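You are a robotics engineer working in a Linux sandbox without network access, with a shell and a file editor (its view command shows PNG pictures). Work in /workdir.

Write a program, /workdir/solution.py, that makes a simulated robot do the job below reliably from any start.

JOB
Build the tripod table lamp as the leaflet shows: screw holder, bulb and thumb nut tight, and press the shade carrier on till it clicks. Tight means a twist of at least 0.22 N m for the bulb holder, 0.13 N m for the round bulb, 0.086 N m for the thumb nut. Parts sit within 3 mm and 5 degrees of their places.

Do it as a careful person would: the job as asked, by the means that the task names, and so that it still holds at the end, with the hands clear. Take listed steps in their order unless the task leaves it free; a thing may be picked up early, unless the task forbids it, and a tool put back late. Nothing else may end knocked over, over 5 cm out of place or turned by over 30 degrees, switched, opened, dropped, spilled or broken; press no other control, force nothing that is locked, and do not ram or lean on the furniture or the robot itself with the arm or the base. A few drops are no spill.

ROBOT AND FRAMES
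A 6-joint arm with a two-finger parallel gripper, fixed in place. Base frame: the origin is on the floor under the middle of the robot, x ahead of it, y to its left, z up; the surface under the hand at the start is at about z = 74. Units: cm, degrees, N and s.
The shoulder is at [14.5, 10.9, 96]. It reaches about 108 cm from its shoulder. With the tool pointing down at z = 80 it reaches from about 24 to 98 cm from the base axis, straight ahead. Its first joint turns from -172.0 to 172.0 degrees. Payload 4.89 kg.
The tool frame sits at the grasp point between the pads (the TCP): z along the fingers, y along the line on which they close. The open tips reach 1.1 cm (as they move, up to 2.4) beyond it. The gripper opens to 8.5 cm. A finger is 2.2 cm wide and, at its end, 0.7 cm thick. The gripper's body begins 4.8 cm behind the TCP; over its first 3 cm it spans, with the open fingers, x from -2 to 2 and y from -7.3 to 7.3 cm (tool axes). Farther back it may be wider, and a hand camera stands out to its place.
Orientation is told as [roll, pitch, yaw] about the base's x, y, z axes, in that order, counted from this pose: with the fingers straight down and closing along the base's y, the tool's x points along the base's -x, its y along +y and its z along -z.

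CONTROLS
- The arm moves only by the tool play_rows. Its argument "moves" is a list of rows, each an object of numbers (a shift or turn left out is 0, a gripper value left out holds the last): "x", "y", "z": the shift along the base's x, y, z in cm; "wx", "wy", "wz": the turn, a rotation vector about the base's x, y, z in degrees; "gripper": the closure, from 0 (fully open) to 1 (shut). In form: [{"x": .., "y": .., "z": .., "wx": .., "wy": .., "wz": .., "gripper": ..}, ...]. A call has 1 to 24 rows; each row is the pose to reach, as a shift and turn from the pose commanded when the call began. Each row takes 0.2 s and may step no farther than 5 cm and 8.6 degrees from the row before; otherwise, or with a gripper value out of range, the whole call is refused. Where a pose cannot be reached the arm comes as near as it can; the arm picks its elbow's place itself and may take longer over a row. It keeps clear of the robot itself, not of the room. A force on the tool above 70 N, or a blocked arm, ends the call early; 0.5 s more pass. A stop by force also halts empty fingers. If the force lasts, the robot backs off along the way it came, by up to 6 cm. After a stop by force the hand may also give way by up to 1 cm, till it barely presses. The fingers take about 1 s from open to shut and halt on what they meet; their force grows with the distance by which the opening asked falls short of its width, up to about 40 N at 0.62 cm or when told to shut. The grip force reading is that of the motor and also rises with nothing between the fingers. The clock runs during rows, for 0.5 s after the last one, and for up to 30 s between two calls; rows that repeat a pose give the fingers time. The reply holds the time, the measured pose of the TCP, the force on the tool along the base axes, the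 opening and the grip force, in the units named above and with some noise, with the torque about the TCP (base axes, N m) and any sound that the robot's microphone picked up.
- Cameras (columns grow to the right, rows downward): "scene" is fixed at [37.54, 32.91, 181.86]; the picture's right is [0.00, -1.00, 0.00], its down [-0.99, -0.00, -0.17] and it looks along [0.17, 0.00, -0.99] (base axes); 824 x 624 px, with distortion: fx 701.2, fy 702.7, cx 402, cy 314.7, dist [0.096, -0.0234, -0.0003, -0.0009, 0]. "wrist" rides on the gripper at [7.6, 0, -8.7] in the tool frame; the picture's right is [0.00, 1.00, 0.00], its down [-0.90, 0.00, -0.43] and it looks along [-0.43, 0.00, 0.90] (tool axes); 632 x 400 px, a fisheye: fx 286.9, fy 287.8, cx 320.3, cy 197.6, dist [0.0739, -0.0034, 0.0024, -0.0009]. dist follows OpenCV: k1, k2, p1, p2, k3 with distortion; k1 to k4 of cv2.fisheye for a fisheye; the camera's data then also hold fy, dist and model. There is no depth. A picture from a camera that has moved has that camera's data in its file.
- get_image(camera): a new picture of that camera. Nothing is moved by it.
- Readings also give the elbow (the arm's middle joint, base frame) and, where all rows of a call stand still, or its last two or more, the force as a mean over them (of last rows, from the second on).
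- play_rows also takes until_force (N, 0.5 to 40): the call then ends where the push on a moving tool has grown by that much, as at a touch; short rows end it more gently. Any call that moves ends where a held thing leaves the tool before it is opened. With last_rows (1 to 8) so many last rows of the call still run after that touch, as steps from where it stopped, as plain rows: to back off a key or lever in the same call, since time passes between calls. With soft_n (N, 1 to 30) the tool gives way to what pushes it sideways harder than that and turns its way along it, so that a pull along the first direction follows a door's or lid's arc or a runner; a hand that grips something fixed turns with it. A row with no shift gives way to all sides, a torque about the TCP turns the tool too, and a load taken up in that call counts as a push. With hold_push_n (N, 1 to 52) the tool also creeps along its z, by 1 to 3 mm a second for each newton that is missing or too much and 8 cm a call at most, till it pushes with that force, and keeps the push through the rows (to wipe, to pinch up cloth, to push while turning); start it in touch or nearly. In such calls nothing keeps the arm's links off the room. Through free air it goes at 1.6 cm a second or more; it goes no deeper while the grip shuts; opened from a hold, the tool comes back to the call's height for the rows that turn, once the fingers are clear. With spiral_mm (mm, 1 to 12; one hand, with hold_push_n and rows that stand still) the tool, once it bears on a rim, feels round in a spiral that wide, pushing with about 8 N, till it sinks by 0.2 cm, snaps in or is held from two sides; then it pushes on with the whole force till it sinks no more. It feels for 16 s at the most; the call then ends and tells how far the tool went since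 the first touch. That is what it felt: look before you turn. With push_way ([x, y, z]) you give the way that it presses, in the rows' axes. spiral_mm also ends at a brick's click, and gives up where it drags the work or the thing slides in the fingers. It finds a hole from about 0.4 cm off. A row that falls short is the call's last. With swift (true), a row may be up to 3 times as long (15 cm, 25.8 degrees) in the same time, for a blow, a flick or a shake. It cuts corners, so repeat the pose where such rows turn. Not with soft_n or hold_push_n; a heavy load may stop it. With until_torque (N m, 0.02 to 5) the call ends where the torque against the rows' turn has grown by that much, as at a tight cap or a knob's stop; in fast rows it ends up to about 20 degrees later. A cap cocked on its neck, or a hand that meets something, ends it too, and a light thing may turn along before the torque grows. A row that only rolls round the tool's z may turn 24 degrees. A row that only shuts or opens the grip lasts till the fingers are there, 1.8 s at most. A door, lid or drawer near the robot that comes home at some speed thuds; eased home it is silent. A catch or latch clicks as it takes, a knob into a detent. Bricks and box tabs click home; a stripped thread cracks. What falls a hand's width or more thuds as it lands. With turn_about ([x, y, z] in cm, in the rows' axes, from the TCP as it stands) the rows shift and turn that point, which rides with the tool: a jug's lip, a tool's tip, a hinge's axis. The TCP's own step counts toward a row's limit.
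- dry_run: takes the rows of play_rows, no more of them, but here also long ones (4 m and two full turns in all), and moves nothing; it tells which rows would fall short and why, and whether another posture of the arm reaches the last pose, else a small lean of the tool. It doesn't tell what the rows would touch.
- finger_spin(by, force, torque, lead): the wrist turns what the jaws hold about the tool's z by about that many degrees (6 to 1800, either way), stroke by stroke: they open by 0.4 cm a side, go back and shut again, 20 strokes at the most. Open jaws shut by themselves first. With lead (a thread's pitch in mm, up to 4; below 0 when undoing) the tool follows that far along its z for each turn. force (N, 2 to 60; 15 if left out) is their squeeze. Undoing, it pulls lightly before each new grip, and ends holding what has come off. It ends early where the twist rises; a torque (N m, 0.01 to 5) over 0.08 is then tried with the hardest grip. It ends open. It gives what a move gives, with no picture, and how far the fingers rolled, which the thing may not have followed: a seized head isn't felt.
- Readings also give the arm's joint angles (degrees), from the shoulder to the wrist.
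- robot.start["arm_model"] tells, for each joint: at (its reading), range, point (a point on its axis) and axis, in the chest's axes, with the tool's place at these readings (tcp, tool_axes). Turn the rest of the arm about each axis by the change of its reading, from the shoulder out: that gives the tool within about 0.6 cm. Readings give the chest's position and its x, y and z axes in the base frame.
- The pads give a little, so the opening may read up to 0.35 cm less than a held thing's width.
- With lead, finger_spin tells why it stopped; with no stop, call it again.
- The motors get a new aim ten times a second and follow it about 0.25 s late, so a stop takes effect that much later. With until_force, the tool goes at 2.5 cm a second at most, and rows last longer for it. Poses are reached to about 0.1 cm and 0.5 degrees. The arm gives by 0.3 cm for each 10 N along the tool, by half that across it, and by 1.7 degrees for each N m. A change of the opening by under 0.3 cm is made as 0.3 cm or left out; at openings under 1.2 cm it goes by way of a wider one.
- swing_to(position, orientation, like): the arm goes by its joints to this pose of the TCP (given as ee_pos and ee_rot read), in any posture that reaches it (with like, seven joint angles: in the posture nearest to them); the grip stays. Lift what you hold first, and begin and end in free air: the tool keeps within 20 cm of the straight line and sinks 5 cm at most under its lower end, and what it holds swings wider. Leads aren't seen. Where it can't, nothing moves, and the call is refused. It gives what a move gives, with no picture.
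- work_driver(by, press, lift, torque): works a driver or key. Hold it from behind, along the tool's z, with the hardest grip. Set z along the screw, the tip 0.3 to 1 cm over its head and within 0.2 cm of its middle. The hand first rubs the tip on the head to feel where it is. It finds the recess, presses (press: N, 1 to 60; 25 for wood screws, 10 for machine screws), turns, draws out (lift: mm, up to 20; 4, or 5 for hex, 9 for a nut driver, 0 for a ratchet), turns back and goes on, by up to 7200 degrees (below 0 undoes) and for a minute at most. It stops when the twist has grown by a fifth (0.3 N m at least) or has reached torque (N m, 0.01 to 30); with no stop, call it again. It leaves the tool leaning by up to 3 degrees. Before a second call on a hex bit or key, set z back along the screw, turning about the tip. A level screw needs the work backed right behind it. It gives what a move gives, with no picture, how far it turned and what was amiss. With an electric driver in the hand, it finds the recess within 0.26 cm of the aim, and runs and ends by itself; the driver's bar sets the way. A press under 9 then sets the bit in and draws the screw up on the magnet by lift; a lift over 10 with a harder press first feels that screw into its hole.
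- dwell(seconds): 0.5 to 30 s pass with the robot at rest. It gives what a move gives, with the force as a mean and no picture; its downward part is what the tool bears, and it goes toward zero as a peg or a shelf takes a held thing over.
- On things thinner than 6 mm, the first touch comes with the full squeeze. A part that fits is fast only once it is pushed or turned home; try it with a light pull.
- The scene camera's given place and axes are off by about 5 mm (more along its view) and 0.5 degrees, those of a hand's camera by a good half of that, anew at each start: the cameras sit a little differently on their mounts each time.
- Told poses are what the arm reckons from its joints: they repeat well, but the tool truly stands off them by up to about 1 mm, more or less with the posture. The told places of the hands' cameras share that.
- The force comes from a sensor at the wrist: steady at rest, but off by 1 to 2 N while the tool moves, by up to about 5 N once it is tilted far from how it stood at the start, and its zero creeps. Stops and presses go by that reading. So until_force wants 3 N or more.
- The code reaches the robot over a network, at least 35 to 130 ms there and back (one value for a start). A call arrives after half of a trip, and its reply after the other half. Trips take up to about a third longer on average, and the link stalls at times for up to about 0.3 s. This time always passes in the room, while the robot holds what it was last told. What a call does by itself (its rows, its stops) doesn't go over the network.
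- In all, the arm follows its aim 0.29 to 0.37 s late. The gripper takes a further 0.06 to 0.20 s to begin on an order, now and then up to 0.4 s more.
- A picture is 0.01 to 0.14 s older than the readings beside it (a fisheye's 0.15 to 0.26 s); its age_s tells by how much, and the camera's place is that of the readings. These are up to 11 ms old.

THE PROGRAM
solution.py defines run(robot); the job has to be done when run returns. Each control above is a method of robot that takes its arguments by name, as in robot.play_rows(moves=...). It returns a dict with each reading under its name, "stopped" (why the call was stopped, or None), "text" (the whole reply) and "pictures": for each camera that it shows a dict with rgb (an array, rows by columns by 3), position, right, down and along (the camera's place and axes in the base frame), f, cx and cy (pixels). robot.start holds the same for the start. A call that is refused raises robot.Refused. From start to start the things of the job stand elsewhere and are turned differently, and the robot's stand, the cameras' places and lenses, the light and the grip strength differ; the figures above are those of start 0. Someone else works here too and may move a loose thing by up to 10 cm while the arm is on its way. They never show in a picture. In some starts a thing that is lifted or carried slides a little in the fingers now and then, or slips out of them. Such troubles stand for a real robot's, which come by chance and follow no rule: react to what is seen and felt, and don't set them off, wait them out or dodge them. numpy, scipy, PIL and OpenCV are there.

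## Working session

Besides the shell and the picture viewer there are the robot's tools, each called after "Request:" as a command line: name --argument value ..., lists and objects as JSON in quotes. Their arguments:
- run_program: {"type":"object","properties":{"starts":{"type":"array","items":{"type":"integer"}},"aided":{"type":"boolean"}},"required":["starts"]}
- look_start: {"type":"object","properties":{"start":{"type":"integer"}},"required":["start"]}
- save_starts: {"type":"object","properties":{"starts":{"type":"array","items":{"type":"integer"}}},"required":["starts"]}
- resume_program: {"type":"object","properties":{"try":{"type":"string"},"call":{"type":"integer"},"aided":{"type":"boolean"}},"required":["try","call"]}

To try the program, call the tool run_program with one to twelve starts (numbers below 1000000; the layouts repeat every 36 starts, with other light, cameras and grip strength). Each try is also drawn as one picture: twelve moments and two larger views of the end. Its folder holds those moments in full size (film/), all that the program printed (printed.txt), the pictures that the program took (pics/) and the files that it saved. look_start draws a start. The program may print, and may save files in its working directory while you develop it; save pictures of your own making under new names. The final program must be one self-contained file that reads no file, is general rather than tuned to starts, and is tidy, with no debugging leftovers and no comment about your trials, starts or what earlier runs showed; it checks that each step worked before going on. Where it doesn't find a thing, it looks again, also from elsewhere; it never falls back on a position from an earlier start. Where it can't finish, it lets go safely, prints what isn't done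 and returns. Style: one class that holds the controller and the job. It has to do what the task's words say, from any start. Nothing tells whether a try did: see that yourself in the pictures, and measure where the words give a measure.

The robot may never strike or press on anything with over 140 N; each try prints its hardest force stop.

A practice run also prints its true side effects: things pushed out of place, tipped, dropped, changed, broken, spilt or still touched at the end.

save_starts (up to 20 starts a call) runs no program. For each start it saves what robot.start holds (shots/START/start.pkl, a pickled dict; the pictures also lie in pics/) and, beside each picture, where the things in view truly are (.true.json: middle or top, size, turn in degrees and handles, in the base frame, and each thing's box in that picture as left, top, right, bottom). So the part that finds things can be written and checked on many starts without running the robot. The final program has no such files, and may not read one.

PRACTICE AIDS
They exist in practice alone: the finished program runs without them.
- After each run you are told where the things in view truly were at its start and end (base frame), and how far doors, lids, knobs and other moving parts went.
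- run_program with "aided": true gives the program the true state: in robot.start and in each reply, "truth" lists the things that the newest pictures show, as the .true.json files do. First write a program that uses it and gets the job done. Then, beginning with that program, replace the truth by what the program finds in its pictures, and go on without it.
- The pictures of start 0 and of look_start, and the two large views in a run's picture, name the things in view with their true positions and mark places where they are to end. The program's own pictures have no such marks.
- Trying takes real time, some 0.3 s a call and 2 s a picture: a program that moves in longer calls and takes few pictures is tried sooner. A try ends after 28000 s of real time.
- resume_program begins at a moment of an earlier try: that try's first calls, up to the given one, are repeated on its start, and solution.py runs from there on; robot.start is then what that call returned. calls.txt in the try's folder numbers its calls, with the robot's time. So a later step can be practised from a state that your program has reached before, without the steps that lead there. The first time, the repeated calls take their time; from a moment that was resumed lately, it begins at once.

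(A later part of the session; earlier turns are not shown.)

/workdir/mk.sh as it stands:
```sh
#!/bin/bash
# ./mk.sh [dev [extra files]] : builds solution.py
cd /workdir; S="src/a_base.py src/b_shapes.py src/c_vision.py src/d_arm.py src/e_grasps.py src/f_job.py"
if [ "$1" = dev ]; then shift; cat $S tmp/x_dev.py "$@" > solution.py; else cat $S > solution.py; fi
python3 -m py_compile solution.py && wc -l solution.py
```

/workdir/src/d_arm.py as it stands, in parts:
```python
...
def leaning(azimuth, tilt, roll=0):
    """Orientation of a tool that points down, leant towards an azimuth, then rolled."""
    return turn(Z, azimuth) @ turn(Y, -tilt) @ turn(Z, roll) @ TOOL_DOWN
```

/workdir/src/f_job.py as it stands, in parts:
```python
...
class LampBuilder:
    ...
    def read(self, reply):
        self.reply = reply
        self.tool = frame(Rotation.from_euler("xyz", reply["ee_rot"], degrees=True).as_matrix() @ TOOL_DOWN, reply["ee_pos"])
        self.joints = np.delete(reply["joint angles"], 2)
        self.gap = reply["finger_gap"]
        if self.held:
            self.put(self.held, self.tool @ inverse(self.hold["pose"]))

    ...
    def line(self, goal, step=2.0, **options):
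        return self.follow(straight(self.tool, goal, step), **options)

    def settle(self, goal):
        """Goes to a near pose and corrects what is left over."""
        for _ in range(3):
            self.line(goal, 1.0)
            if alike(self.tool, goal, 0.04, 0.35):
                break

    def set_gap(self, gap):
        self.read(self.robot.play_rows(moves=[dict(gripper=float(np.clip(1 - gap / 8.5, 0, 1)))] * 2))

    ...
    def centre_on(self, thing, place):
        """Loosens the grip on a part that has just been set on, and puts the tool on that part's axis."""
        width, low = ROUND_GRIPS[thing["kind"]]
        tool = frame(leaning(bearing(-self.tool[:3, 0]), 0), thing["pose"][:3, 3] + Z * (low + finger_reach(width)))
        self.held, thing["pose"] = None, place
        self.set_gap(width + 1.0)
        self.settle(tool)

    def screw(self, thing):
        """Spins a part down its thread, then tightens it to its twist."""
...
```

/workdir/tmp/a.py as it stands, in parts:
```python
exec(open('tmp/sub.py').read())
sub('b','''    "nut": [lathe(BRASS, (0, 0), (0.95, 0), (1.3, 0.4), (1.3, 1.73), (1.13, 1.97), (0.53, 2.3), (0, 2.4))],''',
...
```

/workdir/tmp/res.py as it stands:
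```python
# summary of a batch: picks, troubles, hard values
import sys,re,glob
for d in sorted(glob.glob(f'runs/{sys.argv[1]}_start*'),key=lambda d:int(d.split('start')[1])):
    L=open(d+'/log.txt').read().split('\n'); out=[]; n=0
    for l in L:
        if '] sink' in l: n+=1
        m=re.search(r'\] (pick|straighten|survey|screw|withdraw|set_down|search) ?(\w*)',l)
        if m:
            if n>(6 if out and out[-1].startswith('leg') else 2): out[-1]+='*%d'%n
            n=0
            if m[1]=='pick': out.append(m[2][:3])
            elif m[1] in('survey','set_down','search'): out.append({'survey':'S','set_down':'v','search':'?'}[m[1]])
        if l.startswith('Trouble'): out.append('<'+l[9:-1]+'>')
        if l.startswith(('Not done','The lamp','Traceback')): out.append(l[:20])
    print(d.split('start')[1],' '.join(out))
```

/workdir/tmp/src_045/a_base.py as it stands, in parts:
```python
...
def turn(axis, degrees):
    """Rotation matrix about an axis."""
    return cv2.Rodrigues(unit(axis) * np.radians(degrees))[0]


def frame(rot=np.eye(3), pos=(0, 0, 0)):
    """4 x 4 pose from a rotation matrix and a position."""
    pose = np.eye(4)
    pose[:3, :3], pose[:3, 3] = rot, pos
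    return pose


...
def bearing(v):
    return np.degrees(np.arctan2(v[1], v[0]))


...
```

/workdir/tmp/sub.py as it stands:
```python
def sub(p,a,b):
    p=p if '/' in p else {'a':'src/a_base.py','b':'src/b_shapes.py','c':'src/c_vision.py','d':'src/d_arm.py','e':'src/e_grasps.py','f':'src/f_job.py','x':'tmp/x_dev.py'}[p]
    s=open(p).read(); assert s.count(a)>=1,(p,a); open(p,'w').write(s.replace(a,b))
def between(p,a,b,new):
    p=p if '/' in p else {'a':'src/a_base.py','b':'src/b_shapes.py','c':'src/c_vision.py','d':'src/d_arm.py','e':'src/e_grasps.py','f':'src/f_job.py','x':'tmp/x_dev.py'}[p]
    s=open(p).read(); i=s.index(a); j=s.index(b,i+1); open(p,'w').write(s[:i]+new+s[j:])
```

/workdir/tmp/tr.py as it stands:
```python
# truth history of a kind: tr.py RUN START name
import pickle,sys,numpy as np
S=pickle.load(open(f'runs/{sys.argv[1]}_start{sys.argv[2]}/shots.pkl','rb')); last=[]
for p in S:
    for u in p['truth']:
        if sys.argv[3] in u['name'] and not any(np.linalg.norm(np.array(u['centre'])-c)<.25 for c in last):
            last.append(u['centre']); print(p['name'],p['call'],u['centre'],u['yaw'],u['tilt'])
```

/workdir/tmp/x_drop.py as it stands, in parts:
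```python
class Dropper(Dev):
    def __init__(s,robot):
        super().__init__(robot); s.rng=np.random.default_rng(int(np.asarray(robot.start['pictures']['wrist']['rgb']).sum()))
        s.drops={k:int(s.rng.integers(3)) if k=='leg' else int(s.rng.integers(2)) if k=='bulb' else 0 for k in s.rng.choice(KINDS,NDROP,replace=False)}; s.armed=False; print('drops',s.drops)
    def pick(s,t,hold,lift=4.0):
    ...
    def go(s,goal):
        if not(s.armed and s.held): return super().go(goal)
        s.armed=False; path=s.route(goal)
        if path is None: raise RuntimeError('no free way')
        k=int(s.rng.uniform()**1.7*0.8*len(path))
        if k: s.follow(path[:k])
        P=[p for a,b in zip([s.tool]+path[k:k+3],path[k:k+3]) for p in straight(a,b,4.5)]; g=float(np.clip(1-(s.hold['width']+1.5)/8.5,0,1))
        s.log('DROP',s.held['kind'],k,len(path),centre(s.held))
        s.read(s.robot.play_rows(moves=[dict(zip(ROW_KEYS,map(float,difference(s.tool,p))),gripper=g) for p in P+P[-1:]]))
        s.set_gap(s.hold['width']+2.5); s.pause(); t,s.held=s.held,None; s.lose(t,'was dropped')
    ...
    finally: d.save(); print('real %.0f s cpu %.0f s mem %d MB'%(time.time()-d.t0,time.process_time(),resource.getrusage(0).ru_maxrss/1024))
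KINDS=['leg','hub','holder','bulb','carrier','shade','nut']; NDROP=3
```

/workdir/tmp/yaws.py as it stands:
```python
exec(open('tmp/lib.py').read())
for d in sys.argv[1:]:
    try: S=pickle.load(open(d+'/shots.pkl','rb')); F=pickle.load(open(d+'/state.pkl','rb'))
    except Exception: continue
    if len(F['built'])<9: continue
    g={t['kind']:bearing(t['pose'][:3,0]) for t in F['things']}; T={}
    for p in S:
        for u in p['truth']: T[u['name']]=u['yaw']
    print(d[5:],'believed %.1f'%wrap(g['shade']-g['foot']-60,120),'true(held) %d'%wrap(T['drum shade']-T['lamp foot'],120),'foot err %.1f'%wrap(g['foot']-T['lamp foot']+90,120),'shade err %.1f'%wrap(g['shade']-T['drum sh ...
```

Request:
run_program --starts '[121,122,123,124,125,126,127,128]' --aided true

```text
start 121: the program ran to its end; ended at 2070 s after 1005 calls; force stops 0; side effects: none; picture: runs/071_start121/film.png
truly, at the start (base frame, cm): lamp foot middle [18.5, 58.7, 82.1], turned 170.0 degrees; lamp leg middle [39.1, 58.2, 74.7], turned -42.0 degrees; lamp leg middle [49.7, 58.3, 74.7], turned -44.0 degrees; lamp leg middle [56.5, 54.5, 74.7], turned -43.0 degrees; lamp hub middle [34.2, 66.5, 75.0], turned -112.0 degrees; drum shade middle [26.8, 80.0, 79.3], turned -45.0 degrees; bulb holder middle [39.7, 31.6, 75.8], turned 137.0 degrees; round bulb middle [30.0, 37.1, 75.5], turned 76.0 degrees; shade carrier middle [6.5, 71.3, 75.8], turned 104.0 degrees; thumb nut middle [9.2, 88.3, 75.2], turned -83.0 degrees; block letter middle [49.9, 32.2, 77.4], turned -45.0 degrees; bulb stand middle [46.3, 40.0, 75.0], turned -45.0 degrees; block letter middle [56.2, 38.5, 77.4], turned -45.0 degrees; block letter middle [55.5, 26.5, 77.4], turned -45.0 degrees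; block letter middle [61.9, 32.9, 77.4], turned -45.0 degrees; block letter middle [68.2, 39.2, 77.4], turned -45.0 degrees
truly, at the end (base frame, cm): lamp foot middle [18.0, 50.0, 82.1], turned 164.0 degrees; lamp leg middle [19.0, 53.3, 81.6], turned 74.0 degrees; lamp leg middle [20.3, 47.5, 81.6], turned -46.0 degrees; lamp leg middle [14.7, 49.3, 81.6], turned 15.0 degrees; lamp hub middle [18.1, 50.0, 88.0], turned -148.0 degrees; drum shade middle [17.9, 50.0, 95.2], turned 165.0 degrees; bulb holder middle [18.0, 50.0, 90.8], turned 111.0 degrees; round bulb middle [18.0, 50.0, 94.4], turned 141.0 degrees; shade carrier middle [18.0, 50.0, 95.4], turned 105.0 degrees; thumb nut middle [18.0, 50.0, 101.7], turned 87.0 degrees
Trouble: the hub isn't where it was.
Trouble: the shade slipped out of the fingers.
The lamp is built.
real 1069 s cpu 121 s mem 358 MB

start 122: the program ran to its end; ended at 1755 s after 863 calls; force stops 0; side effects: none; picture: runs/071_start122/film.png
truly, at the start (base frame, cm): lamp foot middle [36.3, 73.7, 82.1], turned 126.0 degrees; lamp leg middle [40.1, 58.0, 74.7], turned -42.0 degrees; lamp leg middle [54.1, 61.7, 74.7], turned -45.0 degrees; lamp leg middle [56.6, 53.8, 74.7], turned -44.0 degrees; lamp hub middle [28.7, 52.6, 75.0], turned 140.0 degrees; drum shade middle [18.4, 96.8, 79.3], turned -38.0 degrees; bulb holder middle [65.5, 50.8, 75.8], turned -26.0 degrees; round bulb middle [34.8, 39.5, 75.5], turned -34.0 degrees; shade carrier middle [19.6, 58.6, 75.8], turned 125.0 degrees; thumb nut middle [15.7, 76.9, 75.2], turned -55.0 degrees
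truly, at the end (base frame, cm): lamp foot middle [45.9, 64.0, 82.1], turned 40.0 degrees; lamp leg middle [48.1, 61.4, 81.6], turned -50.0 degrees; lamp leg middle [42.6, 63.5, 81.6], turned 12.0 degrees; lamp leg middle [47.1, 67.2, 81.6], turned 70.0 degrees; lamp hub middle [46.0, 64.0, 88.0], turned 146.0 degrees; drum shade middle [45.9, 63.9, 95.3], turned 161.0 degrees; bulb holder middle [45.9, 64.0, 90.8], turned -21.0 degrees; round bulb middle [45.9, 64.0, 94.4], turned 19.0 degrees; shade carrier middle [45.9, 64.0, 95.4], turned 41.0 degrees; thumb nut middle [45.9, 64.0, 101.8], turned 110.0 degrees; block letter middle [53.4, 35.7, 77.4], turned -45.0 degrees; bulb stand middle [49.8, 43.5, 75.0], turned -45.0 degrees; block letter middle [59.8, 42.1, 77.4], turned -45.0 degrees
The lamp is built.
real 948 s cpu 84 s mem 278 MB

start 123: the program ran to its end; ended at 1731 s after 763 calls; force stops 0; side effects: none; picture: runs/071_start123/film.png
truly, at the start (base frame, cm): lamp foot middle [48.3, 20.9, 82.1], turned -110.0 degrees; lamp leg middle [68.2, 13.0, 74.7], turned -96.0 degrees; lamp leg middle [70.4, 4.7, 74.7], turned -93.0 degrees; lamp leg middle [70.8, -2.7, 74.7], turned -91.0 degrees; lamp hub middle [71.5, 27.4, 75.0], turned -128.0 degrees; drum shade middle [70.2, 54.6, 79.3], turned -106.0 degrees; bulb holder middle [73.0, -12.5, 75.8], turned -73.0 degrees; round bulb middle [43.4, -5.6, 75.5], turned -138.0 degrees; shade carrier middle [55.7, 38.0, 80.0], turned -114.0 degrees; thumb nut middle [51.5, 52.3, 75.2], turned -54.0 degrees; block letter middle [53.0, -12.5, 77.4], turned -90.0 degrees; block letter middle [62.0, -12.5, 77.4], turned -90.0 degrees; block letter middle [53.0, -20.5, 77.4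], turned -90.0 degrees; bulb stand middle [56.0, -4.5, 75.0], turned -90.0 degrees; block letter middle [62.0, -20.5, 77.4], turned -90.0 degrees; block letter middle [53.0, -28.5, 77.4], turned -90.0 degrees
truly, at the end (base frame, cm): lamp foot middle [54.2, 15.9, 82.1], turned -155.0 degrees; lamp leg middle [57.5, 15.6, 81.6], turned 176.0 degrees; lamp leg middle [52.2, 13.2, 81.6], turned -123.0 degrees; lamp leg middle [52.7, 19.0, 81.6], turned 115.0 degrees; lamp hub middle [54.3, 15.9, 88.0], turned -161.0 degrees; drum shade middle [54.2, 16.0, 95.3], turned 85.0 degrees; bulb holder middle [54.2, 15.9, 90.8], turned -105.0 degrees; round bulb middle [54.2, 15.9, 94.4], turned 166.0 degrees; shade carrier middle [54.2, 16.0, 95.4], turned -154.0 degrees; thumb nut middle [54.2, 16.0, 101.8], turned 102.0 degrees; bulb stand middle [55.9, -4.4, 75.0], turned -90.0 degrees; block letter middle [53.0, -12.5, 77.4], turned -90.0 degrees
The lamp is built.
real 912 s cpu 100 s mem 262 MB

start 124: the program ran to its end; ended at 2013 s after 898 calls; force stops 0; side effects: none; picture: runs/071_start124/film.png
truly, at the start (base frame, cm): lamp foot middle [24.1, 73.8, 82.1], turned -44.0 degrees; lamp leg middle [30.3, 60.3, 74.7], turned -30.0 degrees; lamp leg middle [45.4, 60.5, 74.7], turned -43.0 degrees; lamp leg middle [54.1, 54.7, 74.7], turned -41.0 degrees; lamp hub middle [13.0, 62.0, 75.0], turned -88.0 degrees; drum shade middle [14.8, 99.6, 79.3], turned -118.0 degrees; bulb holder middle [31.4, 43.5, 75.8], turned 116.0 degrees; round bulb middle [35.6, 52.6, 75.5], turned 80.0 degrees; shade carrier middle [0.4, 83.5, 75.8], turned -149.0 degrees; thumb nut middle [2.1, 65.2, 75.2], turned -14.0 degrees; bulb stand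 middle [42.8, 43.5, 75.0], turned -45.0 degrees; block letter middle [46.3, 35.7, 77.4], turned -45.0 degrees; block letter middle [52.7, 42.1, 77.4], turned -45.0 degrees; block letter middle [52.0, 30.1, 77.4], turned -45.0 degrees
truly, at the end (base frame, cm): lamp foot middle [28.1, 70.1, 82.1], turned 157.0 degrees; lamp leg middle [29.5, 73.2, 81.6], turned 67.0 degrees; lamp leg middle [24.8, 69.7, 81.6], turned 7.0 degrees; lamp leg middle [30.1, 67.3, 81.6], turned -52.0 degrees; lamp hub middle [28.2, 70.1, 88.0], turned -102.0 degrees; drum shade middle [28.1, 70.0, 95.3], turned 158.0 degrees; bulb holder middle [28.1, 70.1, 90.8], turned 98.0 degrees; round bulb middle [28.1, 70.1, 94.4], turned -176.0 degrees; shade carrier middle [28.1, 70.1, 95.4], turned -142.0 degrees; thumb nut middle [28.1, 70.1, 101.7], turned 172.0 degrees; bulb stand middle [42.7, 43.5, 75.0], turned -45.0 degrees; block letter middle [46.3, 35.7, 77.4], turned -45.0 degrees
Trouble: the leg isn't between the fingers.
Trouble: the carrier isn't between the fingers.
The lamp is built.
real 1006 s cpu 146 s mem 338 MB

start 125: the program ran to its end; ended at 1826 s after 842 calls; force stops 0; side effects: none; picture: runs/071_start125/film.png
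truly, at the start (base frame, cm): lamp foot middle [28.0, 70.9, 82.1], turned -129.0 degrees; lamp leg middle [43.1, 63.2, 74.7], turned -51.0 degrees; lamp leg middle [53.4, 56.5, 74.7], turned -60.0 degrees; lamp leg middle [59.9, 48.3, 74.7], turned -57.0 degrees; lamp hub middle [31.6, 55.3, 75.0], turned -21.0 degrees; drum shade middle [18.2, 93.0, 79.3], turned 72.0 degrees; bulb holder middle [40.5, 45.5, 75.8], turned 56.0 degrees; round bulb middle [32.0, 36.9, 75.5], turned -3.0 degrees; shade carrier middle [19.5, 49.2, 75.8], turned -107.0 degrees; thumb nut middle [20.8, 60.5, 75.2], turned 168.0 degrees; bulb stand middle [49.9, 36.4, 75.0], turned -45.0 degrees
truly, at the end (base frame, cm): lamp foot middle [30.3, 72.1, 82.1], turned 172.0 degrees; lamp leg middle [27.1, 70.9, 81.6], turned 22.0 degrees; lamp leg middle [32.9, 69.9, 81.6], turned 143.0 degrees; lamp leg middle [30.8, 75.5, 81.6], turned 82.0 degrees; lamp hub middle [30.3, 72.2, 88.0], turned -7.0 degrees; drum shade middle [30.2, 72.1, 95.2], turned -68.0 degrees; bulb holder middle [30.3, 72.1, 90.8], turned 20.0 degrees; round bulb middle [30.3, 72.1, 94.4], turned 111.0 degrees; shade carrier middle [30.3, 72.1, 95.4], turned 53.0 degrees; thumb nut middle [30.3, 72.1, 101.7], turned -31.0 degrees
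Trouble: the leg isn't where it was.
The lamp is built.
real 955 s cpu 98 s mem 302 MB

start 126: the program ran to its end; ended at 1735 s after 823 calls; force stops 0; side effects: none; picture: runs/071_start126/film.png
truly, at the start (base frame, cm): lamp foot middle [33.8, 69.2, 82.1], turned -38.0 degrees; lamp leg middle [45.7, 59.2, 74.7], turned -64.0 degrees; lamp leg middle [53.7, 53.7, 74.7], turned -45.0 degrees; lamp leg middle [59.0, 48.4, 74.7], turned -45.0 degrees; lamp hub middle [27.8, 53.9, 75.0], turned 79.0 degrees; drum shade middle [13.3, 84.4, 79.3], turned -108.0 degrees; bulb holder middle [31.2, 36.2, 75.8], turned 133.0 degrees; round bulb middle [64.7, 44.3, 75.5], turned 7.0 degrees; shade carrier middle [17.8, 59.1, 75.8], turned -25.0 degrees; thumb nut middle [5.7, 54.8, 75.2], turned -166.0 degrees
truly, at the end (base frame, cm): lamp foot middle [34.2, 66.4, 82.1], turned -85.0 degrees; lamp leg middle [30.8, 66.1, 81.6], turned -175.0 degrees; lamp leg middle [36.1, 63.6, 81.6], turned -55.0 degrees; lamp hub middle [34.1, 66.3, 88.0], turned 78.0 degrees; drum shade middle [34.2, 66.4, 95.3], turned 156.0 degrees; bulb holder middle [34.2, 66.4, 90.8], turned 115.0 degrees; round bulb middle [34.2, 66.4, 94.4], turned 39.0 degrees; shade carrier middle [34.2, 66.4, 95.4], turned 96.0 degrees; thumb nut middle [34.2, 66.4, 101.7], turned 18.0 degrees
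Trouble: the foot isn't where it was seen.
The lamp is built.
real 844 s cpu 89 s mem 309 MB

start 127: the program ran to its end; ended at 1792 s after 851 calls; force stops 0; side effects: none; picture: runs/071_start127/film.png
truly, at the start (base frame, cm): lamp foot middle [67.8, 14.9, 82.1], turned -177.0 degrees; lamp leg middle [71.0, 2.5, 74.7], turned -90.0 degrees; lamp leg middle [72.0, -5.3, 74.7], turned -87.0 degrees; lamp leg middle [74.1, -16.5, 74.7], turned -94.0 degrees; lamp hub middle [44.8, -0.3, 75.0], turned -43.0 degrees; drum shade middle [74.1, 49.6, 79.3], turned -24.0 degrees; bulb holder middle [50.7, 22.5, 75.8], turned 156.0 degrees; round bulb middle [38.9, -11.0, 75.5], turned 131.0 degrees; shade carrier middle [49.9, 36.4, 75.8], turned -106.0 degrees; thumb nut middle [39.8, 28.8, 75.2], turned -7.0 degrees; block letter middle [53.0, -22.5, 77.4], turned -90.0 degrees; block letter middle [62.0, -22.5, 77.4], turned -90.0 degrees; block letter middle [62.0, -30.5, 77.4], turned -90.0 degrees; block letter middle [53.0, -30.5, 77.4], turned -90.0 degrees; bulb stand middle [56.0, -14.5, 75.0], turned -90.0 degrees; block letter middle [71.0, -30.5, 77.4], turned -90.0 degrees
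truly, at the end (base frame, cm): lamp foot middle [68.0, 14.7, 82.1], turned 102.0 degrees; lamp leg middle [65.7, 17.2, 81.6], turned -48.0 degrees; lamp leg middle [66.9, 11.5, 81.6], turned -108.0 degrees; drum shade middle [67.9, 14.6, 95.3], turned -137.0 degrees; bulb holder middle [68.0, 14.7, 90.8], turned 78.0 degrees; round bulb middle [68.0, 14.7, 94.4], turned 157.0 degrees; shade carrier middle [68.0, 14.6, 95.4], turned -18.0 degrees; thumb nut middle [68.0, 14.6, 101.8], turned 173.0 degrees
Trouble: the hub isn't where it was.
The lamp is built.
real 947 s cpu 88 s mem 301 MB

start 128: the program ran to its end; ended at 1773 s after 786 calls; force stops 0; side effects: none; picture: runs/071_start128/film.png
truly, at the start (base frame, cm): lamp foot middle [35.6, 60.1, 82.1], turned -40.0 degrees; lamp leg middle [52.0, 55.5, 74.7], turned -45.0 degrees; lamp leg middle [57.7, 50.3, 74.7], turned -44.0 degrees; lamp leg middle [60.9, 40.9, 74.7], turned -41.0 degrees; lamp hub middle [34.7, 41.6, 75.0], turned -52.0 degrees; drum shade middle [31.6, 92.2, 79.3], turned -131.0 degrees; bulb holder middle [20.6, 46.7, 75.8], turned 80.0 degrees; round bulb middle [44.2, 47.6, 75.5], turned 49.0 degrees; shade carrier middle [18.7, 64.2, 75.8], turned 42.0 degrees; thumb nut middle [45.2, 69.1, 75.2], turned -9.0 degrees
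truly, at the end (base frame, cm): lamp foot middle [8.2, 53.9, 82.1], turned -78.0 degrees; lamp leg middle [4.8, 53.3, 81.6], turned 12.0 degrees; lamp leg middle [10.3, 51.4, 81.6], turned 133.0 degrees; lamp leg middle [9.3, 57.1, 81.6], turned 72.0 degrees; lamp hub middle [8.2, 54.0, 88.0], turned -29.0 degrees; drum shade middle [8.1, 54.0, 95.2], turned 41.0 degrees; bulb holder middle [8.2, 53.9, 90.8], turned 33.0 degrees; round bulb middle [8.2, 53.9, 94.4], turned -121.0 degrees; shade carrier middle [8.2, 53.9, 95.3], turned 41.0 degrees; thumb nut middle [8.1, 54.0, 101.7], turned -175.0 degrees
Trouble: a move ended short (out of reach).
The lamp is built.
real 909 s cpu 94 s mem 298 MB
```

```bash
cd /workdir; python3 tmp/res.py 071; python3 tmp/yaws.py runs/071_* | cut -d' ' -f1,4,5,12,13 | tr '\n' ';'; grep -l "hardest press\|leant" runs/071*/log.txt
```

```text
121 S leg leg leg bul foo hub <the hub isn't where it was> S ? hub hol bul car*5 sha <the shade slipped out of the fingers> S ? sha nut The lamp is built.
122 S leg foo leg foo leg bul foo hub hol bul car sha*3 nut The lamp is built.
123 S leg foo leg foo leg hol v bul foo hub hol bul car sha nut The lamp is built.
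124 S leg <the leg isn't between the fingers> S ? leg foo leg foo leg bul foo hub hol bul car <the carrier isn't between the fingers> S ? car v car sha nut The lamp is built.
125 S leg <the leg isn't where it was> S ? leg leg foo leg bul foo hub hol bul car sha nut The lamp is built.
126 S <the foot isn't where it was seen> S leg foo leg foo foo leg bul hub hol bul car sha nut The lamp is built.
127 S leg foo leg foo leg bul*3 hub <the hub isn't where it was> S ? hub hol bul car sha nut The lamp is built.
128 S leg leg foo leg bul foo hub hol <a move ended short (out of reach)> S bul car sha nut The lamp is built.
071_start121 true(held) 1 carrier 1;071_start122 true(held) 1 carrier 1;071_start123 true(held) 0 carrier 1;071_start124 true(held) 0 carrier 1;071_start125 true(held) 0 carrier 1;071_start126 true(held) 1 carrier 1;071_start127 true(held) 1 carrier 0;071_start128 true(held) -1 carrier -1;
```

```bash
cd /workdir; grep -n "Trouble: a move" -B7 runs/071_start128/log.txt | cut -c1-250; echo; awk '/\] insert carrier/{f=1} f' runs/071_start121/log.txt | sed -n '5,16p' | cut -c1-150; grep -n "Trouble: the carrier" -B3 -A1 runs/071_start124/log.txt | cut -c1-170; python3 tmp/tr.py 071 124 "shade carrier" | head -4
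```

```text
116-  [378 750s] centre [-0.01 -0.02 -0.07  0.    0.    0.  ]
117-  [378 750s] screw holder
118-      [379] finger_spin {'fingers rolled': 977.0, 'strokes': 8} gap 6.59
119-      [380] finger_spin {'stopped': 'the twist at the wrist rose to the torque asked for', 'fingers rolled': 80.0, 'strokes': 3} gap 6.51
120-    [380 846s] tighten holder
121-      [382] play_rows {'out of reach, approached as far as the arm can': 'row 5 (row 5: joint 6 at its end (1 is at the shoulder); short by 0.1 cm and 6.0 degrees)'} gap 5.44
122-      [382 849s] short, left [  -0.09   -0.03    0.     -0.31   -0.72 -124.3 ] q [ 73.2  12.5 109.2 121.2  89.6 175.4] F [0.7, 0.0, 0.3] T [0.0, 0.11, 0.01] None
123:Trouble: a move ended short (out of reach).

    [593 1281s] refit foot ['76'] OK 0.73 moved [ 0.08 -0.12  0.1   0.    0.    0.  ] err [ 0.06 -0.04  0.04] tilt 0.0/0 yaw -0.2
    [593 1281s] hold carrier 76 0.77 -> 0.86 (213) in tool [ 0.06  0.05 -0.02 -0.24  0.37  0.34] err [ 0.09 -0.12 -0.05] tilt 0.6/0
    [598 1290s] refit foot ['77'] OK 0.76 moved [ 0.01 -0.06 -0.07  0.    0.    0.  ] err [ 0.07 -0.11 -0.03] tilt 0.0/0 yaw -0.2
    [598 1290s] hold carrier 77 0.80 -> 0.85 (212) in tool [ 0.04  0.02 -0.   -0.26  0.09 -0.06] err [ 0.   -0.1  -0.07] tilt 0.2/0
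    [606 1301s] sink 1.08 of 3.91 True z 92.40 calls 2 F [-1.1, -2.2, 0.1]
    [612 1309s] sink 0.29 of 3.08 True z 92.36 calls 2 F [-1.0, -2.0, 0.1]
    [618 1316s] sink 0.07 of 3.06 True z 92.56 calls 2 F [-1.7, -2.1, 0.9]
    [624 1324s] sink 0.42 of 3.31 True z 92.46 calls 2 F [-1.7, -2.4, 0.7]
    [631 1338s] sink 2.45 of 3.17 True z 90.29 calls 3 F [0.0, -1.7, 0.4]
  [635 1342s] refit carrier ['78'] OK 0.87 moved [-0.06  0.15  0.02  0.99 -1.32  1.14] err [ 0.07 -0.07 -0.03] tilt 1.7/2
  [635 1342s] press carrier
      [649] play_rows {'heard': 'snap'} gap 1.0
180-  [579 1262s] insert carrier
181-    [579 1262s] pick carrier [ 4. 79. 77.] cost 0.82 q [ 84.  69.  33.  84.  94. -41.]
182-    [583 1271s] refit carrier ['79'] OK 0.77 moved [ 0.04  0.06  0.11  0.93 -1.3  -0.12] err [-0.08 -0.05  0.07] tilt 101.3/101
183:Trouble: the carrier isn't between the fingers.
184-[590 1284s] survey
0 3 [0.4, 83.5, 75.8] -149.0 101
80 594 [3.2, 85.9, 75.8] 45.0 101
99 664 [3.2, 85.8, 79.6] 69.0 100
107 705 [28.2, 70.1, 105.3] -23.0 1
```

```bash
cd /workdir && python3 - <<'E'
exec(open('tmp/sub.py').read())
sub('f','''        self.set_gap(width + 1.0)
        self.settle(frame(leaning(bearing(-self.tool[:3, 0]) + self.joints[5] + 60, 0), thing["grip"]))''','''        self.set_gap(width + 1.0)
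        if self.joints[5] > 90:
            self.line(self.tool @ frame(turn(Z, -90)))
        self.settle(frame(leaning(bearing(-self.tool[:3, 0]) + self.joints[5] + 60, 0), thing["grip"]))''')
s=open('tmp/x_drop.py').read()
s=s.replace("s.rng.choice(KINDS,NDROP,replace=False)}","['shade',*s.rng.choice(KINDS,NDROP,replace=False)]}").replace("KINDS=['leg','hub','holder','bulb','carrier','shade','nut']; NDROP=3","KINDS=['leg','hub','holder','bulb','carrier','nut']; NDROP=2").replace("k=int(s.rng.uniform()**1.7*0.8*len(path))","k=int((s.rng.uniform(.3,.8) if s.held['kind']=='shade' else s.rng.uniform()**1.7*0.8)*len(path))")
open('tmp/x_drop2.py','w').write(s)
E
./mk.sh dev tmp/x_drop2.py
```

```text
2321 solution.py
```

Request:
run_program --starts '[129,130,131,132,133,134,135,136]' --aided true

```text
start 129: the program ran to its end; ended at 2983 s after 1381 calls; force stops 0; side effects: none; picture: runs/072_start129/film.png
truly, at the start (base frame, cm): lamp foot middle [65.3, 22.0, 82.1], turned 0.0 degrees; lamp leg middle [61.4, 7.6, 74.7], turned -97.0 degrees; lamp leg middle [70.0, -2.4, 74.7], turned -75.0 degrees; lamp leg middle [73.4, -14.0, 74.7], turned -85.0 degrees; lamp hub middle [49.4, 27.6, 75.0], turned -104.0 degrees; drum shade middle [68.3, 42.4, 79.3], turned 5.0 degrees; bulb holder middle [48.6, 2.7, 75.8], turned 74.0 degrees; round bulb middle [48.5, 14.8, 75.5], turned -139.0 degrees; shade carrier middle [49.6, 50.2, 75.8], turned 70.0 degrees; thumb nut middle [42.0, 34.2, 75.2], turned 176.0 degrees; bulb stand middle [56.0, -14.5, 75.0], turned -90.0 degrees; block letter middle [53.0, -22.5, 77.4], turned -90.0 degrees; block letter middle [62.0, -22.5, 77.4], turned -90.0 degrees; block letter middle [53.0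, -30.5, 77.4], turned -90.0 degrees; block letter middle [62.0, -30.5, 77.4], turned -90.0 degrees; block letter middle [71.0, -30.5, 77.4], turned -90.0 degrees
truly, at the end (base frame, cm): lamp foot middle [65.3, 21.7, 82.1], turned -146.0 degrees; lamp leg middle [63.5, 24.5, 81.6], turned 124.0 degrees; lamp leg middle [63.8, 18.7, 81.6], turned -115.0 degrees; lamp hub middle [65.4, 21.8, 88.0], turned -129.0 degrees; drum shade middle [65.3, 21.8, 95.2], turned -145.0 degrees; bulb holder middle [65.3, 21.7, 90.8], turned 42.0 degrees; round bulb middle [65.3, 21.7, 94.4], turned 62.0 degrees; shade carrier middle [65.3, 21.7, 95.4], turned -25.0 degrees; thumb nut middle [65.3, 21.7, 101.7], turned -1.0 degrees
Trouble: the hub was dropped.
Trouble: the bulb was dropped.
Trouble: the bulb wasn't found.
Trouble: the bulb wasn't found.
Trouble: the bulb wasn't found.
Trouble: the bulb didn't stay where it was put.
Trouble: the shade was dropped.
Trouble: the shade didn't stay where it was put.
The lamp is built.
real 1747 s cpu 333 s mem 454 MB

start 130: the program ran to its end; ended at 2622 s after 1171 calls; force stops 0; side effects: none; picture: runs/072_start130/film.png
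truly, at the start (base frame, cm): lamp foot middle [26.3, 70.5, 82.1], turned 139.0 degrees; lamp leg middle [48.5, 72.8, 74.7], turned -45.0 degrees; lamp leg middle [53.1, 67.3, 74.7], turned -43.0 degrees; lamp leg middle [62.8, 59.7, 74.7], turned -20.0 degrees; lamp hub middle [20.4, 54.3, 75.0], turned -158.0 degrees; drum shade middle [5.8, 84.7, 79.3], turned -31.0 degrees; bulb holder middle [67.7, 71.4, 75.8], turned 46.0 degrees; round bulb middle [35.3, 56.6, 75.5], turned 149.0 degrees; shade carrier middle [41.5, 77.2, 75.8], turned -47.0 degrees; thumb nut middle [28.3, 89.2, 75.2], turned -85.0 degrees; block letter middle [53.4, 42.8, 77.4], turned -45.0 degrees; bulb stand middle [49.9, 50.6, 75.0], turned -45.0 degrees; block letter middle [59.0, 37.1, 77.4], turned -45.0 degrees; block letter middle [59.8, 49.1, 77.4], turned -45.0 degrees
truly, at the end (base frame, cm): lamp foot middle [37.9, 43.7, 82.1], turned 30.0 degrees; lamp leg middle [34.5, 43.8, 81.6], turned 2.0 degrees; lamp leg middle [39.6, 40.8, 81.6], turned 120.0 degrees; lamp leg middle [39.6, 46.7, 81.6], turned 60.0 degrees; lamp hub middle [38.0, 43.7, 88.0], turned -161.0 degrees; drum shade middle [37.8, 43.7, 95.3], turned 151.0 degrees; bulb holder middle [37.9, 43.7, 90.8], turned -3.0 degrees; round bulb middle [37.9, 43.7, 94.4], turned 113.0 degrees; shade carrier middle [37.9, 43.8, 95.4], turned 152.0 degrees; thumb nut middle [37.9, 43.8, 101.7], turned 73.0 degrees; block letter middle [53.4, 42.8, 77.4], turned -45.0 degrees; bulb stand middle [49.7, 50.5, 75.0], turned -45.0 degrees; block letter middle [59.0, 37.1, 77.4], turned -45.0 degrees; block letter middle [59.8, 49.1, 77.4], turned -45.0 degrees
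Trouble: the bulb was dropped.
Trouble: the nut was dropped.
Trouble: the shade was dropped.
Trouble: the nut wasn't found.
The lamp is built.
real 1465 s cpu 209 s mem 397 MB

start 131: the program ran to its end; ended at 3843 s after 1552 calls; force stops 0; side effects: none; picture: runs/072_start131/film.png
truly, at the start (base frame, cm): lamp foot middle [46.5, 68.4, 82.1], turned -102.0 degrees; lamp leg middle [62.4, 58.5, 74.7], turned -45.0 degrees; lamp leg middle [67.9, 53.7, 74.7], turned -45.0 degrees; lamp leg middle [73.2, 48.4, 74.7], turned -45.0 degrees; lamp hub middle [52.7, 37.6, 75.0], turned 63.0 degrees; drum shade middle [29.3, 93.5, 79.3], turned 133.0 degrees; bulb holder middle [41.0, 43.9, 75.8], turned -129.0 degrees; round bulb middle [83.2, 54.2, 75.5], turned 124.0 degrees; shade carrier middle [29.8, 56.3, 75.8], turned 11.0 degrees; thumb nut middle [28.2, 70.9, 75.2], turned 174.0 degrees; bulb stand middle [64.0, 36.4, 75.0], turned -45.0 degrees
truly, at the end (base frame, cm): lamp foot middle [56.5, 58.1, 82.1], turned 129.0 degrees; lamp leg middle [53.4, 59.4, 81.6], turned -21.0 degrees; lamp leg middle [57.0, 54.7, 81.6], turned 99.0 degrees; lamp leg middle [59.2, 60.2, 81.6], turned -142.0 degrees; lamp hub middle [56.6, 58.0, 88.0], turned 90.0 degrees; drum shade middle [56.4, 58.3, 95.4], turned 166.0 degrees; bulb holder middle [56.5, 58.1, 90.8], turned -158.0 degrees; round bulb middle [56.5, 58.1, 94.4], turned -118.0 degrees; shade carrier middle [56.4, 58.3, 95.5], turned 127.0 degrees; thumb nut middle [28.2, 70.9, 75.2], turned 174.0 degrees; block letter middle [73.2, 23.0, 77.4], turned -45.0 degrees; block letter middle [67.5, 28.6, 77.4], turned -45.0 degrees; block letter middle [78.8, 17.3, 77.4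], turned -45.0 degrees
Trouble: the foot isn't where it was seen.
Trouble: the leg was dropped.
Trouble: the leg slipped out of the fingers.
Trouble: the leg slipped out of the fingers.
Trouble: the hub was dropped.
Trouble: the shade was dropped.
Trouble: the shade slipped out of the fingers.
Trouble: the shade wasn't found.
Trouble: the shade wasn't found.
Trouble: the shade wasn't found.
Trouble: the shade wasn't found.
Trouble: the shade wasn't found.
Trouble: the shade wasn't found.
Trouble: the shade wasn't found.
Trouble: the shade wasn't found.
Trouble: the shade wasn't found.
Trouble: the shade wasn't found.
Not done: shade, nut.
real 2345 s cpu 890 s mem 656 MB

start 132: the program ran to its end; ended at 2598 s after 1158 calls; force stops 0; side effects: none; picture: runs/072_start132/film.png
truly, at the start (base frame, cm): lamp foot middle [49.1, 76.5, 82.1], turned -20.0 degrees; lamp leg middle [60.4, 65.8, 74.7], turned -32.0 degrees; lamp leg middle [68.6, 61.6, 74.7], turned -42.0 degrees; lamp leg middle [72.2, 54.3, 74.7], turned -42.0 degrees; lamp hub middle [37.8, 65.5, 75.0], turned 11.0 degrees; drum shade middle [30.0, 92.4, 79.3], turned -24.0 degrees; bulb holder middle [44.2, 48.7, 75.8], turned 78.0 degrees; round bulb middle [85.6, 65.6, 75.5], turned -31.0 degrees; shade carrier middle [22.1, 60.7, 75.8], turned 159.0 degrees; thumb nut middle [34.5, 55.2, 75.2], turned -31.0 degrees; block letter middle [67.5, 35.7, 77.4], turned -45.0 degrees; block letter middle [73.2, 30.1, 77.4], turned -45.0 degrees; bulb stand middle [64.0, 43.5, 75.0], turned -45.0 degrees; block letter middle [73.9, 42.1, 77.4], turned -45.0 degrees; block letter middle [78.8, 24.4, 77.4], turned -45.0 degrees; block letter middle [79.5, 36.4, 77.4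], turned -45.0 degrees
truly, at the end (base frame, cm): lamp foot middle [50.5, 62.2, 82.1], turned -97.0 degrees; lamp leg middle [51.8, 59.0, 81.6], turned 113.0 degrees; lamp leg middle [47.1, 62.6, 81.6], turned -7.0 degrees; lamp hub middle [50.4, 62.2, 88.0], turned 80.0 degrees; drum shade middle [50.4, 62.2, 95.2], turned 144.0 degrees; bulb holder middle [50.5, 62.2, 90.8], turned 34.0 degrees; round bulb middle [50.5, 62.2, 94.4], turned -61.0 degrees; shade carrier middle [50.5, 62.2, 95.3], turned 24.0 degrees; thumb nut middle [50.5, 62.2, 101.7], turned 161.0 degrees
Trouble: the leg was dropped.
Trouble: the bulb was dropped.
Trouble: the hub isn't where it was.
Trouble: the shade was dropped.
The lamp is built.
real 1448 s cpu 199 s mem 387 MB

start 133: the program ran to its end; ended at 2341 s after 1147 calls; force stops 0; side effects: none; picture: runs/072_start133/film.png
truly, at the start (base frame, cm): lamp foot middle [16.8, 63.4, 82.1], turned -5.0 degrees; lamp leg middle [45.7, 64.8, 74.7], turned -48.0 degrees; lamp leg middle [54.9, 63.0, 74.7], turned -44.0 degrees; lamp leg middle [63.4, 53.6, 74.7], turned -61.0 degrees; lamp hub middle [44.9, 76.2, 75.0], turned -177.0 degrees; drum shade middle [21.9, 99.6, 79.3], turned -48.0 degrees; bulb holder middle [36.0, 33.5, 75.8], turned 5.0 degrees; round bulb middle [38.0, 55.1, 75.5], turned 128.0 degrees; shade carrier middle [36.9, 71.8, 75.8], turned -136.0 degrees; thumb nut middle [34.2, 87.4, 75.2], turned -50.0 degrees; block letter middle [64.7, 24.4, 77.4], turned -45.0 degrees; block letter middle [59.0, 30.1, 77.4], turned -45.0 degrees; block letter middle [53.4, 35.7, 77.4], turned -45.0 degrees; block letter middle [65.4, 36.4, 77.4], turned -45.0 degrees; block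 letter middle [71.1, 30.8, 77.4], turned -45.0 degrees; block letter middle [59.8, 42.1, 77.4], turned -45.0 degrees
truly, at the end (base frame, cm): lamp foot middle [8.1, 64.1, 82.1], turned -65.0 degrees; lamp leg middle [5.0, 62.7, 81.6], turned 25.0 degrees; lamp leg middle [10.8, 62.2, 81.6], turned 145.0 degrees; lamp leg middle [8.4, 67.5, 81.6], turned -94.0 degrees; lamp hub middle [8.0, 64.0, 88.0], turned 103.0 degrees; drum shade middle [8.1, 64.2, 95.3], turned 176.0 degrees; bulb holder middle [8.1, 64.1, 90.8], turned -2.0 degrees; round bulb middle [8.1, 64.1, 94.4], turned 124.0 degrees; shade carrier middle [8.2, 64.1, 95.4], turned 56.0 degrees; thumb nut middle [8.2, 64.1, 101.8], turned 142.0 degrees
Trouble: the leg was dropped.
Trouble: the shade was dropped.
Trouble: the hub was dropped.
The lamp is built.
real 1316 s cpu 160 s mem 363 MB

start 134: the program ran to its end; ended at 2498 s after 1117 calls; force stops 0; side effects: none; picture: runs/072_start134/film.png
truly, at the start (base frame, cm): lamp foot middle [62.0, 23.5, 82.1], turned -90.0 degrees; lamp leg middle [66.6, 9.7, 74.7], turned -101.0 degrees; lamp leg middle [72.4, 0.5, 74.7], turned -82.0 degrees; lamp leg middle [70.3, -8.6, 74.7], turned -77.0 degrees; lamp hub middle [48.2, 11.2, 75.0], turned -107.0 degrees; drum shade middle [66.2, 50.5, 79.3], turned 77.0 degrees; bulb holder middle [35.6, 13.9, 75.8], turned -84.0 degrees; round bulb middle [55.1, -0.2, 75.5], turned 5.0 degrees; shade carrier middle [75.0, 30.2, 75.8], turned 93.0 degrees; thumb nut middle [67.1, 33.3, 75.2], turned 32.0 degrees; block letter middle [53.0, -33.5, 77.4], turned -90.0 degrees; block letter middle [53.0, -25.5, 77.4], turned -90.0 degrees; block letter middle [62.0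, -33.5, 77.4], turned -90.0 degrees; block letter middle [62.0, -25.5, 77.4], turned -90.0 degrees; block letter middle [53.0, -17.5, 77.4], turned -90.0 degrees; block letter middle [62.0, -17.5, 77.4], turned -90.0 degrees
truly, at the end (base frame, cm): lamp foot middle [44.1, 38.0, 82.1], turned -126.0 degrees; lamp leg middle [43.7, 34.7, 81.6], turned -95.0 degrees; lamp leg middle [41.3, 40.0, 81.6], turned -36.0 degrees; lamp leg middle [47.2, 39.4, 81.6], turned 24.0 degrees; lamp hub middle [44.1, 38.1, 88.0], turned -85.0 degrees; drum shade middle [44.0, 38.1, 95.2], turned -125.0 degrees; bulb holder middle [44.1, 38.0, 90.8], turned -105.0 degrees; round bulb middle [44.1, 38.0, 94.4], turned -165.0 degrees; shade carrier middle [44.1, 38.0, 95.4], turned -4.0 degrees; thumb nut middle [44.1, 38.0, 101.7], turned -122.0 degrees
Trouble: the leg was dropped.
Trouble: the leg slipped out of the fingers.
Trouble: the holder was dropped.
Trouble: the shade was dropped.
Trouble: the shade isn't where it was.
The lamp is built.
real 1483 s cpu 270 s mem 382 MB

start 135: the program ran to its end; ended at 4727 s after 2221 calls; force stops 0; side effects: none; picture: runs/072_start135/film.png
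truly, at the start (base frame, cm): lamp foot middle [29.1, 72.1, 82.1], turned 82.0 degrees; lamp leg middle [48.3, 65.6, 74.7], turned -47.0 degrees; lamp leg middle [51.9, 58.4, 74.7], turned -42.0 degrees; lamp leg middle [60.1, 54.3, 74.7], turned -53.0 degrees; lamp hub middle [39.0, 56.9, 75.0], turned 58.0 degrees; drum shade middle [17.9, 96.5, 79.3], turned 169.0 degrees; bulb holder middle [36.8, 27.4, 75.8], turned -74.0 degrees; round bulb middle [27.7, 48.5, 75.5], turned -103.0 degrees; shade carrier middle [14.4, 56.6, 75.8], turned -40.0 degrees; thumb nut middle [8.0, 75.7, 75.2], turned -90.0 degrees; bulb stand middle [49.9, 43.5, 75.0], turned -45.0 degrees; block letter middle [53.4, 35.7, 77.4], turned -45.0 degrees
truly, at the end (base frame, cm): lamp foot middle [29.8, 46.1, 82.1], turned 30.0 degrees; lamp leg middle [31.5, 49.0, 81.6], turned -118.0 degrees; lamp leg middle [31.5, 43.2, 81.6], turned -60.0 degrees; lamp leg middle [26.4, 46.1, 81.6], turned -180.0 degrees; lamp hub middle [29.7, 46.1, 88.0], turned 89.0 degrees; drum shade middle [29.7, 46.1, 95.2], turned 31.0 degrees; bulb holder middle [29.8, 46.1, 90.8], turned -118.0 degrees; round bulb middle [29.8, 46.1, 94.4], turned 131.0 degrees; shade carrier middle [29.8, 46.1, 95.4], turned -149.0 degrees; thumb nut middle [29.8, 46.1, 101.7], turned 73.0 degrees; bulb stand middle [49.7, 43.5, 75.0], turned -45.0 degrees; block letter middle [53.4, 35.7, 77.4], turned -45.0 degrees
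Trouble: the leg slipped out of the fingers.
Trouble: the leg slipped out of the fingers.
Trouble: the hub was dropped.
Trouble: the hub wasn't found.
Trouble: the hub wasn't found.
Trouble: the hub doesn't go on.
Trouble: the holder was dropped.
Trouble: the holder slipped out of the fingers.
Trouble: the shade was dropped.
Trouble: the shade slipped out of the fingers.
Trouble: the nut slipped out of the fingers.
Trouble: the nut doesn't go on.
The lamp is built.
real 2522 s cpu 373 s mem 674 MB

start 136: the program ran to its end; ended at 3104 s after 1396 calls; force stops 0; side effects: none; picture: runs/072_start136/film.png
truly, at the start (base frame, cm): lamp foot middle [37.8, 56.9, 82.1], turned -45.0 degrees; lamp leg middle [50.9, 50.8, 74.7], turned -28.0 degrees; lamp leg middle [62.4, 48.4, 74.7], turned -42.0 degrees; lamp leg middle [70.1, 43.9, 74.7], turned -42.0 degrees; lamp hub middle [45.6, 68.4, 75.0], turned -166.0 degrees; drum shade middle [30.7, 90.3, 79.3], turned -48.0 degrees; bulb holder middle [21.5, 51.2, 75.8], turned -114.0 degrees; round bulb middle [28.9, 45.8, 75.5], turned 158.0 degrees; shade carrier middle [26.0, 62.5, 76.7], turned 61.0 degrees; thumb nut middle [5.5, 57.2, 75.2], turned 22.0 degrees
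truly, at the end (base frame, cm): lamp foot middle [37.8, 56.6, 82.1], turned -76.0 degrees; lamp leg middle [40.1, 54.1, 81.6], turned -45.0 degrees; lamp leg middle [38.8, 59.8, 81.6], turned 74.0 degrees; lamp leg middle [34.5, 55.8, 81.6], turned 14.0 degrees; lamp hub middle [37.8, 56.7, 88.0], turned -117.0 degrees; drum shade middle [37.9, 56.5, 95.3], turned 160.0 degrees; bulb holder middle [37.8, 56.6, 90.8], turned -174.0 degrees; round bulb middle [37.8, 56.6, 94.4], turned -139.0 degrees; shade carrier middle [37.8, 56.6, 95.4], turned -78.0 degrees; thumb nut middle [37.9, 56.6, 101.8], turned -172.0 degrees
Trouble: the leg isn't between the fingers.
Trouble: the hub was dropped.
Trouble: the carrier was dropped.
Trouble: the shade was dropped.
Trouble: the shade doesn't lie as it seemed.
Trouble: the shade didn't stay where it was put.
Trouble: the shade didn't stay where it was put.
The lamp is built.
real 1825 s cpu 356 s mem 462 MB
```

```bash
cd /workdir; python3 tmp/res.py 072 | cut -c1-600; grep -l "hardest press\|leant" runs/072*/log.txt
```

```text
129 S leg leg foo leg bul hub <the hub was dropped> S ? hub hol bul <the bulb was dropped> S ? <the bulb wasn't found> S ? <the bulb wasn't found> S ? <the bulb wasn't found> S ? bul v <the bulb didn't stay where it was put> S ? bul*3 bul car sha <the shade was dropped> S ? sha v sha v <the shade didn't stay where it was put> S ? sha v sha v sha nut The lamp is built.
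130 S leg leg leg v foo foo leg hol v bul <the bulb was dropped> S ? bul*3 nut v <the nut was dropped> S ? nut v foo hub hol bul car sha <the shade was dropped> S ? ? sha <the nut wasn't found> S ? nut The lamp is built.
131 S <the foot isn't where it was seen> S leg <the leg was dropped> S ? leg <the leg slipped out of the fingers> S ? leg leg foo leg <the leg slipped out of the fingers> S ? leg bul v bul*3 foo hub <the hub was dropped> S ? hub hol bul car sha <the shade was dropped> S ? sha <the shade slipped out of the fingers> S ? <the shade wasn't found> S ? <the shade wasn't found> S ? <the shade wasn't found> S ? <the shade wasn't found> S ? <the shade wasn't found> S ? <the shade wasn't found> S ? <the shade wasn't found> S ? <the shade wasn't found> S ? <the shade wasn't found> S ? <the shade wasn't f
132 S leg foo leg <the leg was dropped> S ? leg foo leg bul v bul <the bulb was dropped> S ? bul*3 foo hub <the hub isn't where it was> S ? hub hol bul car sha <the shade was dropped> S ? sha nut The lamp is built.
133 S leg leg foo leg <the leg was dropped> S ? leg bul*3 sha v <the shade was dropped> S ? nut v foo hub <the hub was dropped> S ? hub hol bul car sha nut*9 The lamp is built.
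134 S leg <the leg was dropped> S ? leg foo leg foo leg <the leg slipped out of the fingers> S ? leg hol v <the holder was dropped> S ? bul foo hub hol bul car sha <the shade was dropped> S ? sha v sha v sha <the shade isn't where it was> S ? sha v sha v sha nut The lamp is built.
135 S leg <the leg slipped out of the fingers> S ? leg <the leg slipped out of the fingers> S ? leg leg foo leg bul foo hub <the hub was dropped> S ? <the hub wasn't found> S ? <the hub wasn't found> S ? hub v hub v hub v hub*53 v <the hub doesn't go on> S ? hub v hub v hub hol <the holder was dropped> S ? hol <the holder slipped out of the fingers> S ? hol bul car sha <the shade was dropped> S ? sha <the shade slipped out of the fingers> S ? sha nut <the nut slipped out of the fingers> S ? nut*28 v <the nut doesn't go on> S ? nut The lamp is built.
136 S leg leg foo leg <the leg isn't between the fingers> S ? leg bul*3 hub <the hub was dropped> S ? hub hol bul car <the carrier was dropped> S ? car v car sha <the shade was dropped> S ? sha v sha <the shade doesn't lie as it seemed> S sha v <the shade didn't stay where it was put> S ? sha v <the shade didn't stay where it was put> S ? sha v sha v sha nut The lamp is built.
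```

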